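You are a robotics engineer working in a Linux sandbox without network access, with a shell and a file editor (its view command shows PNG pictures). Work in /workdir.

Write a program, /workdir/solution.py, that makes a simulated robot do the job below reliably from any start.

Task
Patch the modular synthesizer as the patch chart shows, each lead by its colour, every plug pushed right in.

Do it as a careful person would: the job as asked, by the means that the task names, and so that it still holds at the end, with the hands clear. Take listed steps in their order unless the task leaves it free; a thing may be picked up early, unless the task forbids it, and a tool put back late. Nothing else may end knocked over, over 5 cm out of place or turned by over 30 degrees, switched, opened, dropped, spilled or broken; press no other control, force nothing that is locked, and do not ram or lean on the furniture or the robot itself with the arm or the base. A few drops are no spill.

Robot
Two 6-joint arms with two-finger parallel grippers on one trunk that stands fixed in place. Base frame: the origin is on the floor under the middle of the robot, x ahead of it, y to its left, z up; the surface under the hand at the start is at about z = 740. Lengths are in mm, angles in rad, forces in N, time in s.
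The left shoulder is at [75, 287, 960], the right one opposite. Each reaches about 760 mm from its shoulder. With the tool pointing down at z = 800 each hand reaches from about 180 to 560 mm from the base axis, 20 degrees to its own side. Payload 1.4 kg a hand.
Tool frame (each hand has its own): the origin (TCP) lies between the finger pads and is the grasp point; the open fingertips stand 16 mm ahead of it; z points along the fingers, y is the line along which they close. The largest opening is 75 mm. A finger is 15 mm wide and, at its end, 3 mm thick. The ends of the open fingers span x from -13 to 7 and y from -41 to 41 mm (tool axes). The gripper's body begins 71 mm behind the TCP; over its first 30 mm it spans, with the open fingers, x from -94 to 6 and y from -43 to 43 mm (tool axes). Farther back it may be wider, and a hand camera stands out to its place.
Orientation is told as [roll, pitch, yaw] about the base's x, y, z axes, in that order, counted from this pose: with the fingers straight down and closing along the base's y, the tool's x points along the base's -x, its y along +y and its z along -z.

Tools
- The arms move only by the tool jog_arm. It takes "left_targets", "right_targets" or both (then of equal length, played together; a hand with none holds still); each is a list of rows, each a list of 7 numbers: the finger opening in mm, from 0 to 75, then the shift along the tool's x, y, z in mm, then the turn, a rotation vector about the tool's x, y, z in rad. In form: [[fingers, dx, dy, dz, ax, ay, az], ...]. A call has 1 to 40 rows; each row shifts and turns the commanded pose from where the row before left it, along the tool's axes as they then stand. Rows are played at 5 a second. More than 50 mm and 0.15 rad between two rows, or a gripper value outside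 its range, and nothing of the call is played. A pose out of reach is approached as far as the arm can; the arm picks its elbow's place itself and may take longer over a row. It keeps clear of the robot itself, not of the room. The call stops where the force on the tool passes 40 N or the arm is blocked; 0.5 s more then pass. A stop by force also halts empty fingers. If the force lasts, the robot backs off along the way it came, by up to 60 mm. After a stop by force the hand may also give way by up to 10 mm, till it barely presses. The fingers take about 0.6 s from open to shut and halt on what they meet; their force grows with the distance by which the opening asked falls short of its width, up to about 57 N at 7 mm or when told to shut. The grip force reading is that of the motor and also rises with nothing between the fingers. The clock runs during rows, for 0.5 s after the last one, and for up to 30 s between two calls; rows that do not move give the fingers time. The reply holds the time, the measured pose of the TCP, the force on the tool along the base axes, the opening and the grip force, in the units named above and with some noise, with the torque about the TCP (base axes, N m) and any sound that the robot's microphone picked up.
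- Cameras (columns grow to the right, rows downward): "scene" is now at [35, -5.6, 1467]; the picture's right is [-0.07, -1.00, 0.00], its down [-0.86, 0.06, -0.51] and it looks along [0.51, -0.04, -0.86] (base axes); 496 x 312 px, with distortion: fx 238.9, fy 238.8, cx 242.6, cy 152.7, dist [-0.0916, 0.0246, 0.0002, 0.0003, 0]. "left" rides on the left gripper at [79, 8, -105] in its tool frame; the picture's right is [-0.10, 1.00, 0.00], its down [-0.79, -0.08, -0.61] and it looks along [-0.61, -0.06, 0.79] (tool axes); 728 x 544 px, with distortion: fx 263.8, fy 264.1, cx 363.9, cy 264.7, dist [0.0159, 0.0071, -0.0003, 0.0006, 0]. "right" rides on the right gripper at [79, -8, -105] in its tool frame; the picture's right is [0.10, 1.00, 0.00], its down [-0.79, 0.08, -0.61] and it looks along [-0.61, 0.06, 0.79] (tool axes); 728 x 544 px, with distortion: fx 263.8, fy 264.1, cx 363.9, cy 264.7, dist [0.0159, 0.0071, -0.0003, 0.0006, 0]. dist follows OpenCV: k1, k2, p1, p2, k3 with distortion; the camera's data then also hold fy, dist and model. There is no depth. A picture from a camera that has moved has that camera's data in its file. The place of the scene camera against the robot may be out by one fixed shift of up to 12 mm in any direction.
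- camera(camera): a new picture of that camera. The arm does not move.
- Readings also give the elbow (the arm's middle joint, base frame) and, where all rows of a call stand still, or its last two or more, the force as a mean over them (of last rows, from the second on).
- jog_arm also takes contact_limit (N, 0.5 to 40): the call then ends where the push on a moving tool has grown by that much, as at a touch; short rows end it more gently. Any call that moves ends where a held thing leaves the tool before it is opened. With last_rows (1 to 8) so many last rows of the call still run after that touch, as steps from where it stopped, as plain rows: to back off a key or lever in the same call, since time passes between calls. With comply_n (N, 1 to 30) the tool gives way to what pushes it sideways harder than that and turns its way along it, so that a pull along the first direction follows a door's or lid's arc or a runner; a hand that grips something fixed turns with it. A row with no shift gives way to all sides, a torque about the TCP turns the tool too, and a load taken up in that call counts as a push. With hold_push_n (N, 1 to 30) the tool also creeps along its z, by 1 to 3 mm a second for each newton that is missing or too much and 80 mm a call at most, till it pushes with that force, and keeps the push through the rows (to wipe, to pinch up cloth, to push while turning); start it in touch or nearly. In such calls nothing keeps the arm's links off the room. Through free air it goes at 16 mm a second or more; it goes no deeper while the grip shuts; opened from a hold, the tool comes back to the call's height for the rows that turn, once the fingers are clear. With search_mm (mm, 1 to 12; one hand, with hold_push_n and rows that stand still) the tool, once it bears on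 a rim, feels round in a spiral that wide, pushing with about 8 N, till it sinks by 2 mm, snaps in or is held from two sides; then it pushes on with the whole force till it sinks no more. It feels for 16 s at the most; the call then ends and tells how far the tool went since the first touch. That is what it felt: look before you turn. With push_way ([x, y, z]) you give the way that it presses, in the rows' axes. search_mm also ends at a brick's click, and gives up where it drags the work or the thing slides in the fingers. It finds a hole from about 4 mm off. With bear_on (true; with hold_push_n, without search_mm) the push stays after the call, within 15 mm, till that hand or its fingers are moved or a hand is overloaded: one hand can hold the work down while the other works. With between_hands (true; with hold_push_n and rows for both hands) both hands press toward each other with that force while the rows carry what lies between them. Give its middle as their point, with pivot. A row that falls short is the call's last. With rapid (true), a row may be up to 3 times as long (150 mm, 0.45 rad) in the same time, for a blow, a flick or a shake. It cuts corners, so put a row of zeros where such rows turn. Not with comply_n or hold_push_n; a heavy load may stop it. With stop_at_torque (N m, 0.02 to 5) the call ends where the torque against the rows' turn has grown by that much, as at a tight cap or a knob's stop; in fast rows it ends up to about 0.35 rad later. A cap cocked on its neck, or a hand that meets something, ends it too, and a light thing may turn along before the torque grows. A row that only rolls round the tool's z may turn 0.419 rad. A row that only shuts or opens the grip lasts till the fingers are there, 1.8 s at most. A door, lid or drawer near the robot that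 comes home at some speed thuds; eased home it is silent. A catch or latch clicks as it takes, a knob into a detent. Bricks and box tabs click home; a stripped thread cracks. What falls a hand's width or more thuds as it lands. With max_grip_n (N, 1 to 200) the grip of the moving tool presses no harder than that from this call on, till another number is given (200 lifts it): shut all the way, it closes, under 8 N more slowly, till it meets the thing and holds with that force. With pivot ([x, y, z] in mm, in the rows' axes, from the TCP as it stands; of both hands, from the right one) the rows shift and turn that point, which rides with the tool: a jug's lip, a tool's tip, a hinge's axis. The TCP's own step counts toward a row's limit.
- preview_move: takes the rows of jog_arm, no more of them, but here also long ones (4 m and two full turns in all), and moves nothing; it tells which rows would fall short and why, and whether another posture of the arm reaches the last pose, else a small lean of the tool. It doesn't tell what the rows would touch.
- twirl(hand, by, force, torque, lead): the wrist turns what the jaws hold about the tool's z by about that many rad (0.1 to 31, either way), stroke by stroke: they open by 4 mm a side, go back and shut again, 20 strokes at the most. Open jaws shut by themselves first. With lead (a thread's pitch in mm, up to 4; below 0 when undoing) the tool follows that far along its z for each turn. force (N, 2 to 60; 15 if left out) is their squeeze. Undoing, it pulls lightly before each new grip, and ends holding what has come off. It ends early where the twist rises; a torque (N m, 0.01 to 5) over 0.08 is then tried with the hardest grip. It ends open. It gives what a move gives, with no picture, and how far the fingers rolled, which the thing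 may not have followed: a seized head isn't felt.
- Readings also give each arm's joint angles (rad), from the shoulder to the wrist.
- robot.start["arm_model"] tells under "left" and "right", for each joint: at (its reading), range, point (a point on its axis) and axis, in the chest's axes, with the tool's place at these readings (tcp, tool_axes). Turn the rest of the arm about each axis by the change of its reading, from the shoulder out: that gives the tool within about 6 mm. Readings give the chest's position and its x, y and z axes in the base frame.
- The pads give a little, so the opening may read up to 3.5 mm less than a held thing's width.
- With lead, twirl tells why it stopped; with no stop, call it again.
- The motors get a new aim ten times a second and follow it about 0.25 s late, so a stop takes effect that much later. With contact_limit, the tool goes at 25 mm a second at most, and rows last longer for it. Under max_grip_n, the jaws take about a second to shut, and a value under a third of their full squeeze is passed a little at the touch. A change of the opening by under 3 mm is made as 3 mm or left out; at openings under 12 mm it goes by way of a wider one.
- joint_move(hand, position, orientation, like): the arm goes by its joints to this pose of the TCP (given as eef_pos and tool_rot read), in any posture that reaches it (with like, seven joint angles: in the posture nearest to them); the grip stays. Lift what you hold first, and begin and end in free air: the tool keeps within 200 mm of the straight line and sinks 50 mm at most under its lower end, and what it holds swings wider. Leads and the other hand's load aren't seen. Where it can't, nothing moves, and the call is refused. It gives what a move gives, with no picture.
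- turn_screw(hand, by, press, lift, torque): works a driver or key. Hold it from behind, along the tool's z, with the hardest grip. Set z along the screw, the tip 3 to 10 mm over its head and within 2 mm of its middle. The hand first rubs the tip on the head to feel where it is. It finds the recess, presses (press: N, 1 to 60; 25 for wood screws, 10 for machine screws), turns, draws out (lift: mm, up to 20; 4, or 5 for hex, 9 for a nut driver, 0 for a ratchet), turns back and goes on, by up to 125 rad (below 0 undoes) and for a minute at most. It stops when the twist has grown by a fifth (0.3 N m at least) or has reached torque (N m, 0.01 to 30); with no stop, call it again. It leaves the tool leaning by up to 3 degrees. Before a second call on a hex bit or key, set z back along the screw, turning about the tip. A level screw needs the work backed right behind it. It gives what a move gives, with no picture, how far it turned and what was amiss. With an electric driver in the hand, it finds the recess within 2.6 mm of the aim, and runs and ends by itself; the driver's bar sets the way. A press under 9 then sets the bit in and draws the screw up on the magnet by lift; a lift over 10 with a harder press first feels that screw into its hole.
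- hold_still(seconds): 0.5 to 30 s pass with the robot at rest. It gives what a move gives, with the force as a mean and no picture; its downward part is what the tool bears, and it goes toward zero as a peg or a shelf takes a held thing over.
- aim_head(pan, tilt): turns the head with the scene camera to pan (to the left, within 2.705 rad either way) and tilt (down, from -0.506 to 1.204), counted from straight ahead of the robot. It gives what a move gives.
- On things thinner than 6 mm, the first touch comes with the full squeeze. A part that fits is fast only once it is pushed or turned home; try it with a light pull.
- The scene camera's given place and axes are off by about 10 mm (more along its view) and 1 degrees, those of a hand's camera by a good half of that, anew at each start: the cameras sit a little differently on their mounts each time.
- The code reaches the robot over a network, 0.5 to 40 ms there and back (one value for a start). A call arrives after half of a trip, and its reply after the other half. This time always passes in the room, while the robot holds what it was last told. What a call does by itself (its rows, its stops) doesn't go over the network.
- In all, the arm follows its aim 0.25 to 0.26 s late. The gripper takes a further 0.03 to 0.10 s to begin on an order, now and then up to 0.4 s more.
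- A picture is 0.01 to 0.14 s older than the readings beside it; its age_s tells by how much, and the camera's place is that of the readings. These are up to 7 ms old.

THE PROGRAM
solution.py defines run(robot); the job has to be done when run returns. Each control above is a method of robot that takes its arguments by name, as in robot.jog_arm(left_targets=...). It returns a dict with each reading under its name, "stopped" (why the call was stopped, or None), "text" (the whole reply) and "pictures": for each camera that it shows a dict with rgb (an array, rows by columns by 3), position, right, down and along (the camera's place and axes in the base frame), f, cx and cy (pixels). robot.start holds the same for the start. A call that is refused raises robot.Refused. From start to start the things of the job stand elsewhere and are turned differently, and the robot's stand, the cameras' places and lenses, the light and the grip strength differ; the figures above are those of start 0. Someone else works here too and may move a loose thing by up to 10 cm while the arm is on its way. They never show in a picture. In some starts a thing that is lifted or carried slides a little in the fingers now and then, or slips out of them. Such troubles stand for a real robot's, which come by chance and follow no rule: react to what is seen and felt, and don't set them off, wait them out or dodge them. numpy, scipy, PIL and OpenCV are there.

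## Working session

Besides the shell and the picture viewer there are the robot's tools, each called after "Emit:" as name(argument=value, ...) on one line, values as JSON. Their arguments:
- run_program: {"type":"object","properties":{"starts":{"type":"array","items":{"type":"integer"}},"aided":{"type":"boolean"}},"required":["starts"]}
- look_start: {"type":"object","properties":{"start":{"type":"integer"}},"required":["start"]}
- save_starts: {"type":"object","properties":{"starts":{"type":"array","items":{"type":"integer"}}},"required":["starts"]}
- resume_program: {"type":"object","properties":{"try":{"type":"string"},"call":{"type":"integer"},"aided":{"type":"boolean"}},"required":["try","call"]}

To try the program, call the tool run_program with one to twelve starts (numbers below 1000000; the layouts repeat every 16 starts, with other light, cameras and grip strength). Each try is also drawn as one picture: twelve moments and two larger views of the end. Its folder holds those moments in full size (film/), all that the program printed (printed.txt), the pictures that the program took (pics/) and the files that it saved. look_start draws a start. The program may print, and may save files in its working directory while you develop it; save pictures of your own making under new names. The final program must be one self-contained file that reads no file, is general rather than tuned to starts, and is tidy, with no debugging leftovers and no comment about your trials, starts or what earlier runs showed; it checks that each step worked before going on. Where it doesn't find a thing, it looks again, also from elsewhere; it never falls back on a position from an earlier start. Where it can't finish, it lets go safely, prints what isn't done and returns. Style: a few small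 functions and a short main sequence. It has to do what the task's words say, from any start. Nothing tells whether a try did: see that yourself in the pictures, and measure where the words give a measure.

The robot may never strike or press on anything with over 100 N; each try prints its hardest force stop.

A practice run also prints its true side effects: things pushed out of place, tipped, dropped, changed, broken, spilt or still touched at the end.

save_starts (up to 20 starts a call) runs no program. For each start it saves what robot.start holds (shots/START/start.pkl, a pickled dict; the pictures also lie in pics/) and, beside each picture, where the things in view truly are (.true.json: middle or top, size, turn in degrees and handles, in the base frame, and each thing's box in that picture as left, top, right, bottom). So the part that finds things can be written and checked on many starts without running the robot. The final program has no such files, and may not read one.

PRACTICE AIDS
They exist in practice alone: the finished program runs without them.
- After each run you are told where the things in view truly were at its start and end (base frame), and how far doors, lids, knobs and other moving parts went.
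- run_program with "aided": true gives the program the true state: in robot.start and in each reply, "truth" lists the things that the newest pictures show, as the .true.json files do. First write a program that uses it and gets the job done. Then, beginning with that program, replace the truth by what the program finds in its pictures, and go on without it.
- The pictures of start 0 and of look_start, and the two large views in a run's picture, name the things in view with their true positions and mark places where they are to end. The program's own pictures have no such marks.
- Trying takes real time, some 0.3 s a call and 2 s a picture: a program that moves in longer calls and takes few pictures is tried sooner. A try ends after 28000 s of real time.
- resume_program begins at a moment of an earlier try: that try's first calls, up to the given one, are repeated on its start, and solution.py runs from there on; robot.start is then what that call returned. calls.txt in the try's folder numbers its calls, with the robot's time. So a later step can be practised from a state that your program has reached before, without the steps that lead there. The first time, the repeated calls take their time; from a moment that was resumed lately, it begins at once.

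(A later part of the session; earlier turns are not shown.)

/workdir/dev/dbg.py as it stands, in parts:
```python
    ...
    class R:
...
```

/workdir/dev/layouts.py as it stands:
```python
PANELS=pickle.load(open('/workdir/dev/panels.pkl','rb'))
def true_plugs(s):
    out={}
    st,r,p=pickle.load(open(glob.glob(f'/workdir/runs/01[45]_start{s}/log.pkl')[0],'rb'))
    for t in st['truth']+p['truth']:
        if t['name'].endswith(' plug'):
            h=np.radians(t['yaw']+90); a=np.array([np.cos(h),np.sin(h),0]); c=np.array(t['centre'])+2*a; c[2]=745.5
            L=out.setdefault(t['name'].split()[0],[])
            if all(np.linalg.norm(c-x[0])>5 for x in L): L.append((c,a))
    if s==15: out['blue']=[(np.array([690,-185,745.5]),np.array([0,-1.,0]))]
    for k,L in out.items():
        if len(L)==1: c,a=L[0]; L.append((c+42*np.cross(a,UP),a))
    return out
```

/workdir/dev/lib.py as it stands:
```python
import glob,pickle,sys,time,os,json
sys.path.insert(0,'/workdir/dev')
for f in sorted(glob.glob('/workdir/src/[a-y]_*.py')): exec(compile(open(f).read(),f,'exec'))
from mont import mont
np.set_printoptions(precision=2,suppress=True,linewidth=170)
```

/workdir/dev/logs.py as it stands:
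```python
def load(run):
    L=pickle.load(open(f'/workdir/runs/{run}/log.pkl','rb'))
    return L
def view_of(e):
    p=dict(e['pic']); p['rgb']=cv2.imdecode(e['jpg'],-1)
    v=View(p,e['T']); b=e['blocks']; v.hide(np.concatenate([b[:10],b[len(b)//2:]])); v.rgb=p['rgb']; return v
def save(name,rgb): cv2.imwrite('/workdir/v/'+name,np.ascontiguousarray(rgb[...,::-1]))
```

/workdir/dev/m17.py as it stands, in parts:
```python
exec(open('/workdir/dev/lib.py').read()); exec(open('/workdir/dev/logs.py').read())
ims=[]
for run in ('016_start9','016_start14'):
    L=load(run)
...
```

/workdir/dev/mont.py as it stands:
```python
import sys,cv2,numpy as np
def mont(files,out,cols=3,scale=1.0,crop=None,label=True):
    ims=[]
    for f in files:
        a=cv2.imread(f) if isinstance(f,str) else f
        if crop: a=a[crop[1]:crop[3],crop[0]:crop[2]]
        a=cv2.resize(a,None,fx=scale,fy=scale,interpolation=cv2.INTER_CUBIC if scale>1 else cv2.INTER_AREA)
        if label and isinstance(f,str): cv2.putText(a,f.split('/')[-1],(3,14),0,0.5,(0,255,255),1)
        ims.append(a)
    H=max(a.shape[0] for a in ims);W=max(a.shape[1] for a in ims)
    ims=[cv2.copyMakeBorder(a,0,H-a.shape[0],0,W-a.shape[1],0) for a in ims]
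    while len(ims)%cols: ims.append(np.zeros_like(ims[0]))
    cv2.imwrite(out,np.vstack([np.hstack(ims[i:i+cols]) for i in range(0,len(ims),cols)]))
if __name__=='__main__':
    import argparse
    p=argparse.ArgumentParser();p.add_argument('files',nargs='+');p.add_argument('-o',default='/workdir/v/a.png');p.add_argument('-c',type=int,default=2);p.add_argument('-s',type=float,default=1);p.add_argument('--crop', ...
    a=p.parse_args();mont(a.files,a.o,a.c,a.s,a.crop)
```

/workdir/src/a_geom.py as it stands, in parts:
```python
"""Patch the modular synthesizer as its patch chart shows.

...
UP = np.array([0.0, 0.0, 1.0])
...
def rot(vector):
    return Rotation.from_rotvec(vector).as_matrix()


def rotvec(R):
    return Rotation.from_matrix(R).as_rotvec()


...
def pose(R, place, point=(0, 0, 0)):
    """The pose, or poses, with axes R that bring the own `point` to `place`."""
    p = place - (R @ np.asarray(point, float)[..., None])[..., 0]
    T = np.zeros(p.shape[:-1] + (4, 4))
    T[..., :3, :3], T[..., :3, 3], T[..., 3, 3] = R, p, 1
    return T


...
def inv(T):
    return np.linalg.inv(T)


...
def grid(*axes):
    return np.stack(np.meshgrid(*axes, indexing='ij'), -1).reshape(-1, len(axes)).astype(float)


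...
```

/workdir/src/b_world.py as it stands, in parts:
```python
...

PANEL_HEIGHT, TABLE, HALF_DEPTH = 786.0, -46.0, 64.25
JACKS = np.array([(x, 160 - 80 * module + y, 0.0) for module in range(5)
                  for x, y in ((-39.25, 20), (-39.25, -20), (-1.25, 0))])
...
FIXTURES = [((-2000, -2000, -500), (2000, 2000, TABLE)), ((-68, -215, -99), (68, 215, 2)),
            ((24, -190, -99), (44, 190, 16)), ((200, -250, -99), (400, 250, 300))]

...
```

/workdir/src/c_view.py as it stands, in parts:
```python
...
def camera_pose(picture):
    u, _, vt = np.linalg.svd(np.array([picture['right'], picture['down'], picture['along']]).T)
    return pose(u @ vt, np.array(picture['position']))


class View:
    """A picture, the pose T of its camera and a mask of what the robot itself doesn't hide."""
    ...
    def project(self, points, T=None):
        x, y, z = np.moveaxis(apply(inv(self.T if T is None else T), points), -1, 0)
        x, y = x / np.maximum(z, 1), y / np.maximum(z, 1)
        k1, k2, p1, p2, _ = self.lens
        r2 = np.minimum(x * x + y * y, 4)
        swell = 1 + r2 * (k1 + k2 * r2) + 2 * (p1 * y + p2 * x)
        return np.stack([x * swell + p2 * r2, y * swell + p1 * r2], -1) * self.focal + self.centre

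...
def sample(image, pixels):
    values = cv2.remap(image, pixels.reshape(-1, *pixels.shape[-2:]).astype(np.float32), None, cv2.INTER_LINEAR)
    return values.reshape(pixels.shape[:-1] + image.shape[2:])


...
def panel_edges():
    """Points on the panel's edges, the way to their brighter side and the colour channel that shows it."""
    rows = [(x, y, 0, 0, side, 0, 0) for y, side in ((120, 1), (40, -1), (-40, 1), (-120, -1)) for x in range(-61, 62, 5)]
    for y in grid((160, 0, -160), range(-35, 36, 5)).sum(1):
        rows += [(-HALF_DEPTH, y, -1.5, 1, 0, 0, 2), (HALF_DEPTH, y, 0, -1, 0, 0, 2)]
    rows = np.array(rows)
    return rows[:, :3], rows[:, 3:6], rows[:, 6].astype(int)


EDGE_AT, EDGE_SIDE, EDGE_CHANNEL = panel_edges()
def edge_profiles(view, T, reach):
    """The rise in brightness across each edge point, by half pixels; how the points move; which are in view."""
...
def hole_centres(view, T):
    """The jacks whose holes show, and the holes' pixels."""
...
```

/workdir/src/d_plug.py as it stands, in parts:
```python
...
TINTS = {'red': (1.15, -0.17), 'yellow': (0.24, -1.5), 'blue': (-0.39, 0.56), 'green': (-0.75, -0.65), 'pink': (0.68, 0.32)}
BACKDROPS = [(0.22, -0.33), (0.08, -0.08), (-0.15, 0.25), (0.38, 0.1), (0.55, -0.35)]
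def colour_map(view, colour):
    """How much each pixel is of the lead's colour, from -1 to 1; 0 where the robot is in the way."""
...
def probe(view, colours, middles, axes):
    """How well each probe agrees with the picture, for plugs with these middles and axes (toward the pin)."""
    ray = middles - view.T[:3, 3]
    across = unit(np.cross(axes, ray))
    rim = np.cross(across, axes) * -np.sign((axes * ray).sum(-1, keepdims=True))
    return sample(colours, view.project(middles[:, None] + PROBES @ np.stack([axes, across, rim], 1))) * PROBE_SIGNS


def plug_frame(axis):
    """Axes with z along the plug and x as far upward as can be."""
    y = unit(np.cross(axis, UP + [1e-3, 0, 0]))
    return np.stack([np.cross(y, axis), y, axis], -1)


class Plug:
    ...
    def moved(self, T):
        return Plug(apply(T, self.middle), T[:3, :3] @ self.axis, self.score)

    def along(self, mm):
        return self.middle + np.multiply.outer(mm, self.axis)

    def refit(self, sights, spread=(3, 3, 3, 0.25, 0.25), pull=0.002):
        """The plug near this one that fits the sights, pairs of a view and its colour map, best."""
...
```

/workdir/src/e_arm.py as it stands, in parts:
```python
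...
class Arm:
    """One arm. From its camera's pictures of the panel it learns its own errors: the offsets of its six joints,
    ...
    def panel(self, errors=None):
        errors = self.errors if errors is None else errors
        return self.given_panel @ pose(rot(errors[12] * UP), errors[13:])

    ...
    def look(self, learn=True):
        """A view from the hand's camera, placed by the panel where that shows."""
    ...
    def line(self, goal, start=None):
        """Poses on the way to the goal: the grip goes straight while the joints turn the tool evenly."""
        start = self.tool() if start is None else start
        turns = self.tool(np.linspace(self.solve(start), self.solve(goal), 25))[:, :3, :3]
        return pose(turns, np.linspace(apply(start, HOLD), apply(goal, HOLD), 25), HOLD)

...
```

View /workdir/v/a.png

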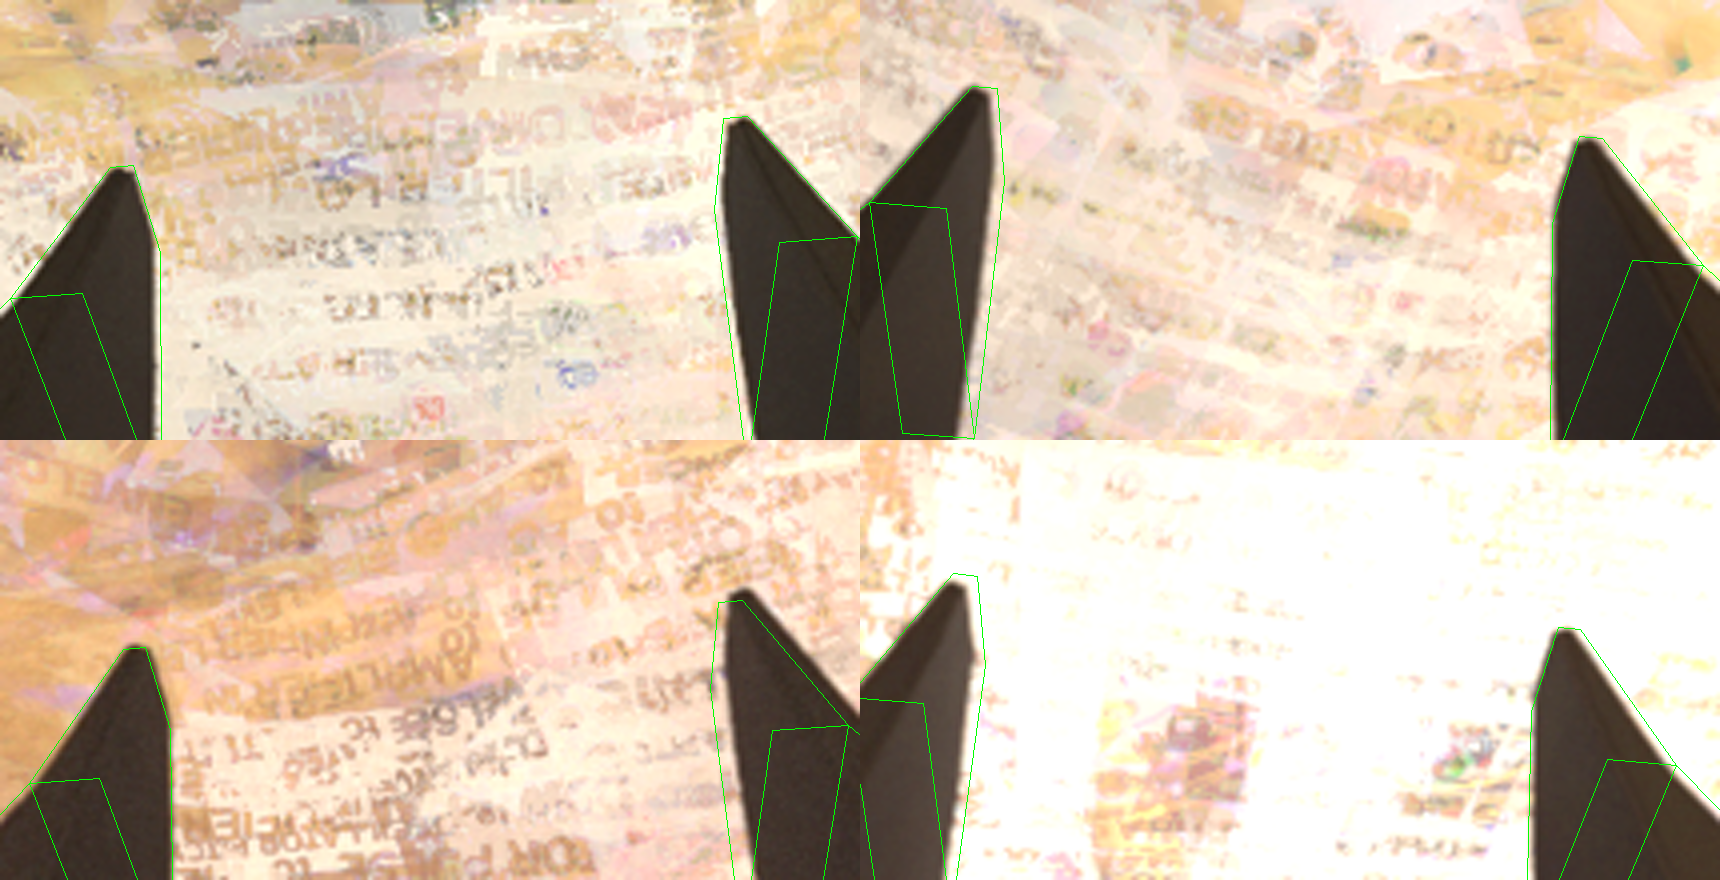

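```bash
cd /workdir && cat > dev/m18.py <<'E'
exec(open('/workdir/dev/lib.py').read()); exec(open('/workdir/dev/logs.py').read())
from scipy.optimize import least_squares
obs=[]
for run in ('016_start9','016_start14'):
    for e in load(run):
        v=view_of(e); T=v.T; reach=2
        rise, slopes, seen = edge_profiles(v, T, reach + 1)
        peak = np.argmax(rise[:, 2:-2], 1) + 2
        a, b, c = (rise[np.arange(len(peak)), peak + i] for i in (-1, 0, 1))
        edge = (b > 0.15) & (b >= a) & (b >= c) & (a > 0) & (c > 0)
        off=((peak + 0.5 * (a - c) / np.minimum(a - 2 * b + c, -1e-6)) / 2 - reach - 1)
        jacks,holes=hole_centres(v,T)
        at,hs=v.slopes(jacks,T)
        # params: hole z, hole x front, hole x back, front edge x, front edge z, back edge x, back z, edge bias px, module pitch
        front=EDGE_AT[:,0]==-HALF_DEPTH; back=EDGE_AT[:,0]==HALF_DEPTH
        # slopes wrt camera shift = - slopes wrt point
        S=-slopes[:,3:]; H=-hs[:,:,3:]
        Ge=np.zeros((len(off),9)); Ge[:,3]=S[:,0]*front; Ge[:,4]=S[:,2]*front; Ge[:,5]=S[:,0]*back; Ge[:,6]=S[:,2]*back; Ge[:,7]=1
        Gh=np.zeros((len(jacks),2,9)); Gh[:,:,0]=H[:,:,2]; Gh[:,:,1]=H[:,:,0]*(jacks[:,:1]<-20); Gh[:,:,2]=H[:,:,0]*(jacks[:,:1]>-20); Gh[:,:,8]=H[:,:,1]*jacks[:,1:2]/180
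        A=np.vstack([slopes[edge],hs.reshape(-1,6)]); G=np.vstack([Ge[edge],Gh.reshape(-1,9)]); o=np.r_[off[edge],(holes-at).ravel()]
        w=np.r_[np.ones(edge.sum()),np.full(holes.size,2.)]*(np.abs(o)<1.5)
        A,G,o=A*w[:,None],G*w[:,None],o*w
        Pm=np.eye(len(o))-A@np.linalg.pinv(A); obs.append((Pm@G,Pm@o))
G=np.vstack([x[0] for x in obs]); o=np.concatenate([x[1] for x in obs])
for keep in ([0],[0,3,4,5,6,7,2],[0,2,3,4,5,6,7,8]):
    g=G[:,keep]; p=np.linalg.lstsq(g,o,rcond=None)[0]; print(keep,p,np.sqrt(np.diag(inv(g.T@g)))*0.3,o.std(),(o-g@p).std())
e=load('016_start9')[9]; v=view_of(e)
save('a.png',cv2.resize(v.rgb[0:150,100:400],None,fx=5,fy=5,interpolation=cv2.INTER_CUBIC))
E
python3 dev/m18.py
```

```text
[0] [0.02] [0.01] 0.31756353441522833 0.31749971525488857
[0, 3, 4, 5, 6, 7, 2] [ 0.61 -0.    0.82  0.84  0.73  0.12  0.  ] [0.02 0.02 0.03 0.06 0.06 0.01 0.02] 0.31756353441522833 0.22626068092456136
[0, 2, 3, 4, 5, 6, 7, 8] [ 0.61 -0.    0.    0.82  0.83  0.73  0.12 -0.01] [0.02 0.02 0.02 0.03 0.06 0.06 0.01 0.02] 0.31756353441522833 0.22623899415085588
```

View /workdir/v/a.png

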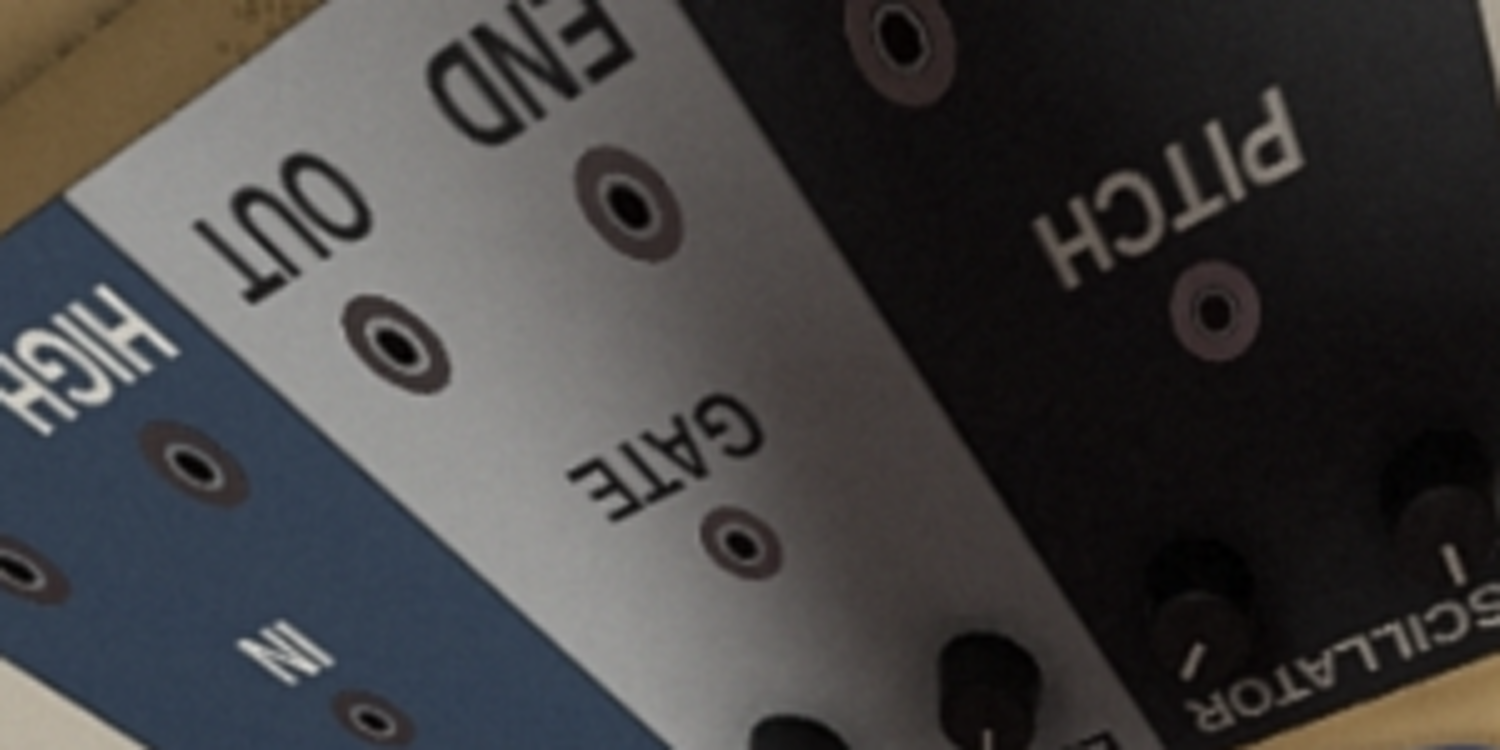

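```bash
cd /workdir && python3 - <<'E'
import re
p='src/b_world.py'; s=open(p).read()
s=s.replace("160 - 80 * module + y, 0.0)","160 - 80 * module + y, 0.6)")
open(p,'w').write(s)
p='src/c_view.py'; s=open(p).read()
s=s.replace("[(-HALF_DEPTH, y, -1.5, 1, 0, 0, 2), (HALF_DEPTH, y, 0, -1, 0, 0, 2)]","[(-64.25, y, -0.7, 1, 0, 0, 2), (65.1, y, 0.7, -1, 0, 0, 2)]")
open(p,'w').write(s)
p='src/b_world.py'; s=open(p).read()
s=s.replace("PANEL_HEIGHT, TABLE, HALF_DEPTH = 786.0, -46.0, 64.25","PANEL_HEIGHT, TABLE = 786.0, -46.0")
open(p,'w').write(s)
E
cat > dev/m19.py <<'E'
exec(open('/workdir/dev/lib.py').read()); exec(open('/workdir/dev/logs.py').read()); exec(open('/workdir/dev/layouts.py').read())
class Fake:
    def __init__(s,L): s.L=L; s.i=0
    def camera(s,camera):
        e=s.L[s.i]; s.i+=1; p=dict(e['pic']); p['rgb']=cv2.imdecode(e['jpg'],-1); return {'pictures':{camera:p}}
for s in (9,14):
    L=load(f'016_start{s}'); R=Fake(L); R.start=pickle.load(open(f'/workdir/shots/{s}/start.pkl','rb'))
    arms={h:Arm(R,h) for h in('left','right')}; arms['left'].other=arms['right']; arms['right'].other=arms['left']
    for a in arms.values(): a.given_panel=L[0]['given_panel']; a.joints=np.array([0.9*a.side,-0.25,1.9,1.2,np.pi/2,0])
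    views=[]
    for e in L:
        a=arms[e['hand']]; a.other.joints=np.array([0.9*a.other.side,-0.25,1.9,1.2,np.pi/2,0]); views.append(a.look())
    print([round(v.chi) for v in views])
    for a in arms.values(): print(a.errors[:9]*1000,a.errors[9:12],a.panel()[:3,3])
    syn=[t for e in L for t in e['truth'] if 'synth' in t['name']][0]
    P=pose(rot(np.radians(syn['yaw']+90)*UP),np.array([*syn['centre'][:2],786.]))
    for colour,pl in true_plugs(s).items():
        for c,ax in pl:
            p=Plug(c-4*ax,ax).moved(inv(P))
            sights=[(v,colour_map(v,colour)) for v in views]
            sc=[probe(*x,p.middle[None],p.axis[None]).mean() for x in sights]
            sights=[x for x,k in zip(sights,sc) if k>0.25]
            if len(sights)>=2:
                f=p.refit(sights); print(colour,len(sights),f.middle,plug_frame(p.axis).T@(f.middle-p.middle),f.axis-p.axis,f.parts)
E
python3 dev/m19.py
```

```text
[2, 4, 4, 3, 2, 2, 4, 7, 2, 5, 2, 4, 2, 3, 2, 4, 3, 6, 2, 5]
[  3.28  -3.83   5.92  -5.68   7.79 -31.49   7.69  -0.26  -2.26] [-1.1   0.7   6.32] [555.46  54.55 790.78]
[-3.78  0.11 14.15 26.16 -9.21 -4.28 -2.47  2.87  3.45] [-0.7   2.45  4.76] [546.76  56.05 789.19]
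red 7 [-125.17 -203.    -45.58] [-5.08  0.02 -2.17] [-0.01 -0.   -0.04] [0.98 0.94 1.  ]
red 5 [-156.14 -208.32  -44.12] [-3.61 -0.95 -1.56] [ 0.01  0.01 -0.08] [0.91 0.93 1.  ]
yellow 2 [-263.5   195.78  -43.83] [-3.33  2.57 -0.67] [0.   0.   0.02] [0.75 0.62 0.84]
yellow 5 [-225.74  216.08  -44.91] [-4.41  2.49 -0.3 ] [0.02 0.01 0.02] [0.94 0.89 1.  ]
blue 12 [137.13 -61.76 -41.63] [-1.13  0.42 -0.21] [-0.25  0.18  0.35] [0.52 0.79 0.98]
green 5 [-152.57  226.76  -44.57] [-4.07  2.39  0.67] [ 0.02  0.   -0.01] [0.94 0.81 1.  ]
green 6 [-110.53  228.05  -44.57] [-4.06  2.41 -0.03] [ 0.02  0.   -0.02] [0.9  0.79 1.  ]
pink 5 [-148.14 -291.28  -45.51] [-5.01  0.2  -1.72] [ 0.02  0.01 -0.1 ] [0.93 0.87 1.  ]
pink 3 [-190.51 -288.37  -45.26] [-4.76  0.51 -3.63] [-0.    0.   -0.07] [0.84 0.67 0.98]
[4, 2, 4, 1, 2, 7, 1, 4, 4, 5, 5, 5, 2, 4, 3, 6, 2, 5, 5, 3]
[  4.76  -8.65   8.5   -4.73   4.28 -70.1    6.6    4.73  -0.  ] [-3.23 -3.29  2.46] [485.39 324.84 790.23]
[  2.83   5.94  21.19 -18.85   1.99 -64.9   -7.06   4.23  -5.41] [ 1.56 -4.3   5.02] [486.38 324.89 785.64]
red 7 [-111.79 -252.8   -43.74] [-3.24 -0.81 -1.79] [ 0.11 -0.06 -0.1 ] [0.85 0.94 0.97]
red 7 [-145.1  -228.19  -43.91] [-3.41 -1.47 -1.94] [ 0.1  -0.06 -0.13] [0.76 0.9  1.  ]
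yellow 4 [-228.84  105.92  -43.8 ] [-3.3  -0.34 -2.35] [-0.02 -0.01  0.02] [0.96 0.93 1.  ]
yellow 3 [-188.35  116.84  -43.67] [-3.17 -0.46 -2.04] [-0.02 -0.    0.  ] [0.88 0.87 0.97]
blue 5 [163.73 -98.25 -41.5 ] [-1.   -0.18 -2.78] [ 0.26  0.05 -0.19] [0.47 0.6  0.93]
blue 5 [118.96 -98.11 -41.94] [-1.44  2.72 -2.75] [ 0.23  0.09 -0.35] [0.47 0.51 1.  ]
green 2 [-36.95 276.86 -41.57] [-1.07 -1.77 -2.25] [ 0.03  0.01 -0.06] [0.95 0.98 1.  ]
pink 8 [-183.28  -49.57  -44.11] [-3.61 -1.52 -0.29] [ 0.03 -0.01 -0.07] [0.97 0.96 0.62]
pink 6 [-222.74  -35.29  -43.75] [-3.24 -1.23 -0.4 ] [ 0.01 -0.   -0.02] [0.96 0.95 1.  ]
```

```bash
cd /workdir && sed -i 's/PANEL_HEIGHT, TABLE = 786.0, -46.0/PANEL_HEIGHT, TABLE = 790.0, -50.0/; s/((24, -190, -99), (44, 190, 16))/((24, -190, -99), (44, 190, 13))/' src/b_world.py && cat > dev/m20.py <<'E'
exec(open('/workdir/dev/lib.py').read()); exec(open('/workdir/dev/logs.py').read())
tiles=[]
for s in range(16):
    st=pickle.load(open(f'/workdir/shots/{s}/start.pkl','rb'))
    for h in('left','right'):
        v=View(st['pictures'][h],np.eye(4)); ok=v.image.max(-1)>40
        t=(v.log[...,::2]-v.log[...,1:2])[ok]
        H,_,_=np.histogram2d(t[:,1],t[:,0],bins=180,range=[[-2.2,1.4],[-1.6,2.0]])
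        im=cv2.applyColorMap(np.clip(np.log1p(H)*45,0,255).astype(np.uint8),cv2.COLORMAP_INFERNO)[...,::-1].copy()
        for c in list(TINTS.values()): cv2.drawMarker(im,(int((c[0]+1.6)*50),int((c[1]+2.2)*50)),(0,255,0),0,5)
        for c in BACKDROPS: cv2.drawMarker(im,(int((c[0]+1.6)*50),int((c[1]+2.2)*50)),(0,200,255),0,3)
        cv2.putText(im,f'{s}{h[0]} {np.percentile(v.image.max(-1),80):.0f}',(2,12),0,0.4,(255,255,255)); tiles.append(im)
save('a.png',np.vstack([np.hstack(tiles[i:i+8]) for i in range(0,32,8)]))
E
python3 dev/m20.py
```

```text
(no output)
```

View /workdir/v/a.png

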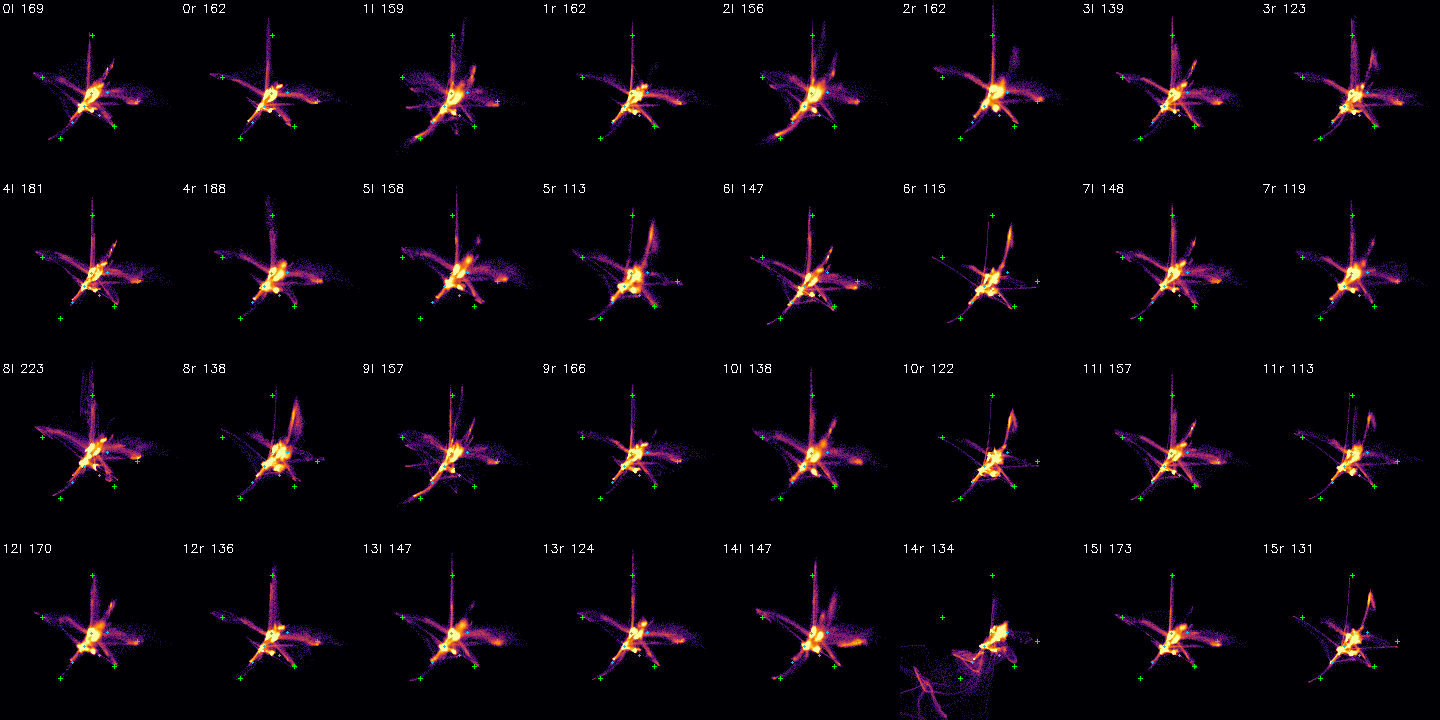

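```bash
cd /workdir && cat > dev/m21.py <<'E'
exec(open('/workdir/dev/lib.py').read()); exec(open('/workdir/dev/logs.py').read()); exec(open('/workdir/dev/layouts.py').read())
rows=[]
for s,items in ((9,[('blue',0,19),('red',1,18),('green',0,8),('pink',0,18),('yellow',1,8)]),(14,[('blue',0,19),('blue',1,9),('red',1,18),('yellow',0,8),('pink',0,18)])):
    L=load(f'016_start{s}')
    syn=[t for e in L for t in e['truth'] if 'synth' in t['name']][0]
    P=pose(rot(np.radians(syn['yaw']+90)*UP),np.array([*syn['centre'][:2],790.]))
    a,b=[],[]
    for colour,k,i in items:
        c,ax=true_plugs(s)[colour][k]; p=Plug(c-4*ax,ax).moved(inv(P)); v=view_of(L[i]); x,y=v.project(p.middle).round().astype(int)
        crop=lambda im: cv2.resize(cv2.getRectSubPix(im,(70,70),(float(x),float(y))),None,fx=4,fy=4,interpolation=cv2.INTER_CUBIC)
        a.append(crop(v.rgb)); b.append(np.dstack([crop(((colour_map(v,colour)+1)*127).astype(np.uint8))]*3))
        px=v.project(p.along(np.arange(-10,10,2.))); l=sample(v.log,px[None])[0]; print(s,colour,np.median(l[:,::2]-l[:,1:2],0),np.exp(np.median(l,0))-8)
    rows+=[np.hstack(a),np.hstack(b)]
save('a.png',np.vstack(rows))
E
python3 dev/m21.py
```

```text
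9 blue [-0.33  0.49] [ 67.57  97.4  165.4 ]
9 red [ 1.22 -0.15] [94.57 22.18 18.23]
9 green [-0.84 -0.75] [ 52.34 129.73  57.7 ]
9 pink [0.76 0.31] [161.84  71.85 101.29]
9 yellow [ 0.23 -1.48] [191.65 151.41  28.47]
14 blue [-0.15  0.32] [ 78.99  90.78 126.57]
14 blue [-0.48  0.55] [ 44.85  77.12 139.6 ]
14 red [ 1.07 -0.18] [180.89  56.61  45.82]
14 yellow [ 0.33 -1.09] [127.84  88.56  24.97]
14 pink [0.66 0.25] [243.3  122.17 159.42]
```

View /workdir/v/a.png

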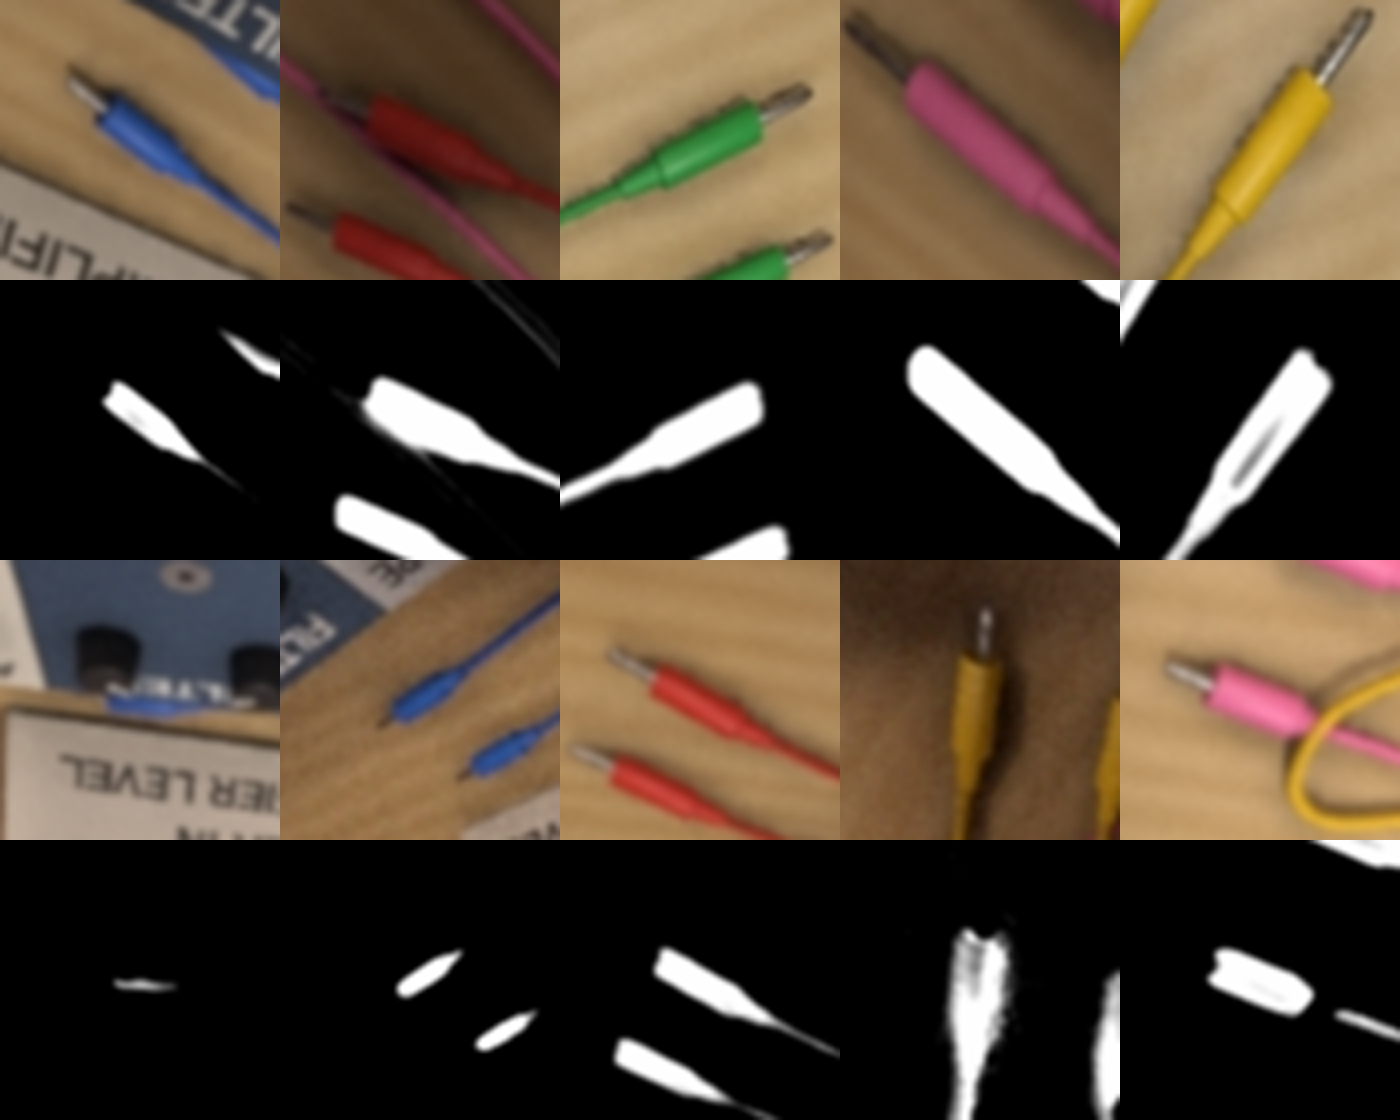

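```bash
cd /workdir && cat > dev/m22.py <<'E'
exec(open('/workdir/dev/lib.py').read()); exec(open('/workdir/dev/logs.py').read()); exec(open('/workdir/dev/layouts.py').read())
names=set(); tiles=[]
for s in range(16):
    st,r,p=pickle.load(open(glob.glob(f'/workdir/runs/01[45]_start{s}/log.pkl')[0],'rb'))
    tr={t['name']:t for t in st['truth']+p['truth']}; names|=set(tr)
    syn=tr['modular synthesizer']; P=pose(rot(np.radians(syn['yaw']+90)*UP),np.array([*syn['centre'][:2],790.]))
    pic=p['pictures']['scene']; v=View(pic,inv(P)@camera_pose(pic))
    g=grid(np.arange(400,-400,-4),np.arange(700,-500,-4),[TABLE]).reshape(200,300,3)
    im=sample(pic['rgb'],v.project(g)).copy()
    for x in (200,0,-200): cv2.line(im,(0,(400-x)//4),(300,(400-x)//4),(0,255,0),1)
    for y in (400,215,-215): cv2.line(im,((700-y)//4,0),((700-y)//4,200),(0,255,0),1)
    cv2.putText(im,f"{s} {syn['centre'][:2]} {syn['yaw']+90}",(2,195),0,0.4,(255,255,0)); tiles.append(cv2.resize(im,None,fx=1.3,fy=1.3))
print(names)
save('a.png',np.vstack([np.hstack(tiles[i:i+4]) for i in range(0,16,4)]))
E
python3 dev/m22.py
```

```text
Traceback (most recent call last):
  File "/workdir/dev/m22.py", line 6, in <module>
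    syn=tr['modular synthesizer']; P=pose(rot(np.radians(syn['yaw']+90)*UP),np.array([*syn['centre'][:2],790.]))
        ~~^^^^^^^^^^^^^^^^^^^^^^^
KeyError: 'modular synthesizer'
```

View /workdir/v/a.png

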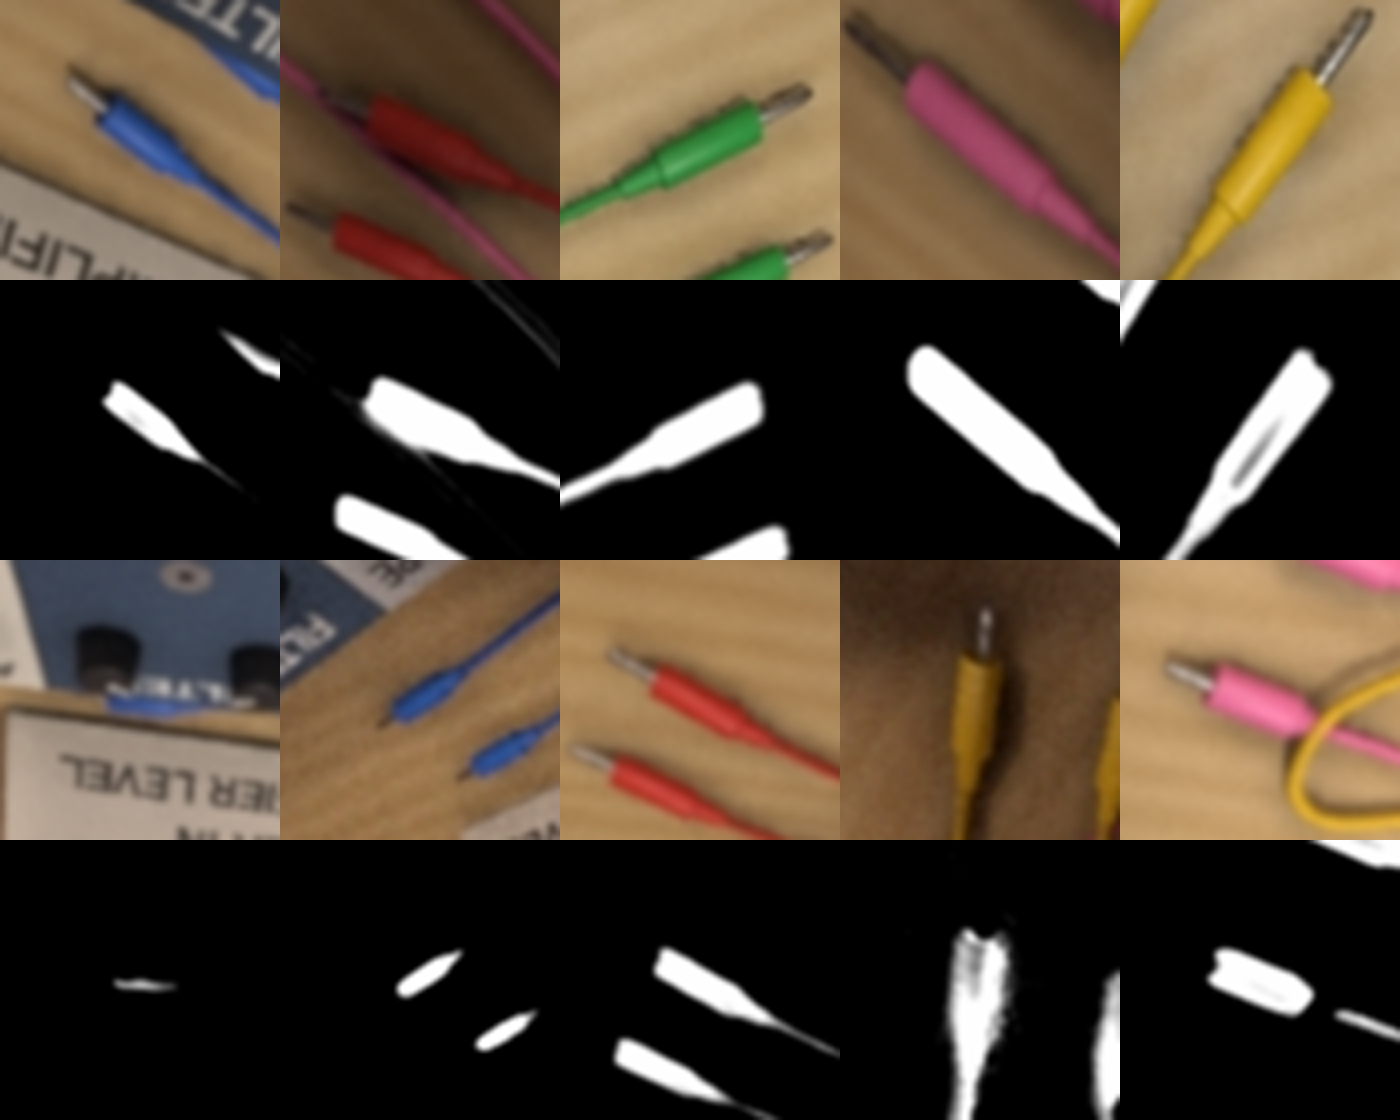

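```bash
cd /workdir && python3 - <<'E'
s=open('dev/m22.py').read()
s=s.replace("syn=tr['modular synthesizer']; P=pose(rot(np.radians(syn['yaw']+90)*UP),np.array([*syn['centre'][:2],790.]))","P=PANELS[s].copy(); P[2,3]=790")
s=s.replace("""f"{s} {syn['centre'][:2]} {syn['yaw']+90}\"""","""f"{s} {P[:2,3].round()} {np.degrees(rotvec(P[:3,:3])[2]):.0f}\"""")
open('dev/m22.py','w').write(s)
E
python3 dev/m22.py && echo ok
```

```text
{'red plug', 'blue patch lead', 'reel nut', 'yellow patch lead', 'green plug', 'pink plug', 'modular synthesizer', 'speed knob', 'yellow plug', 'roller cap', 'blue plug', 'full reel', 'red patch lead', 'green patch lead', 'pink patch lead'}
ok
```

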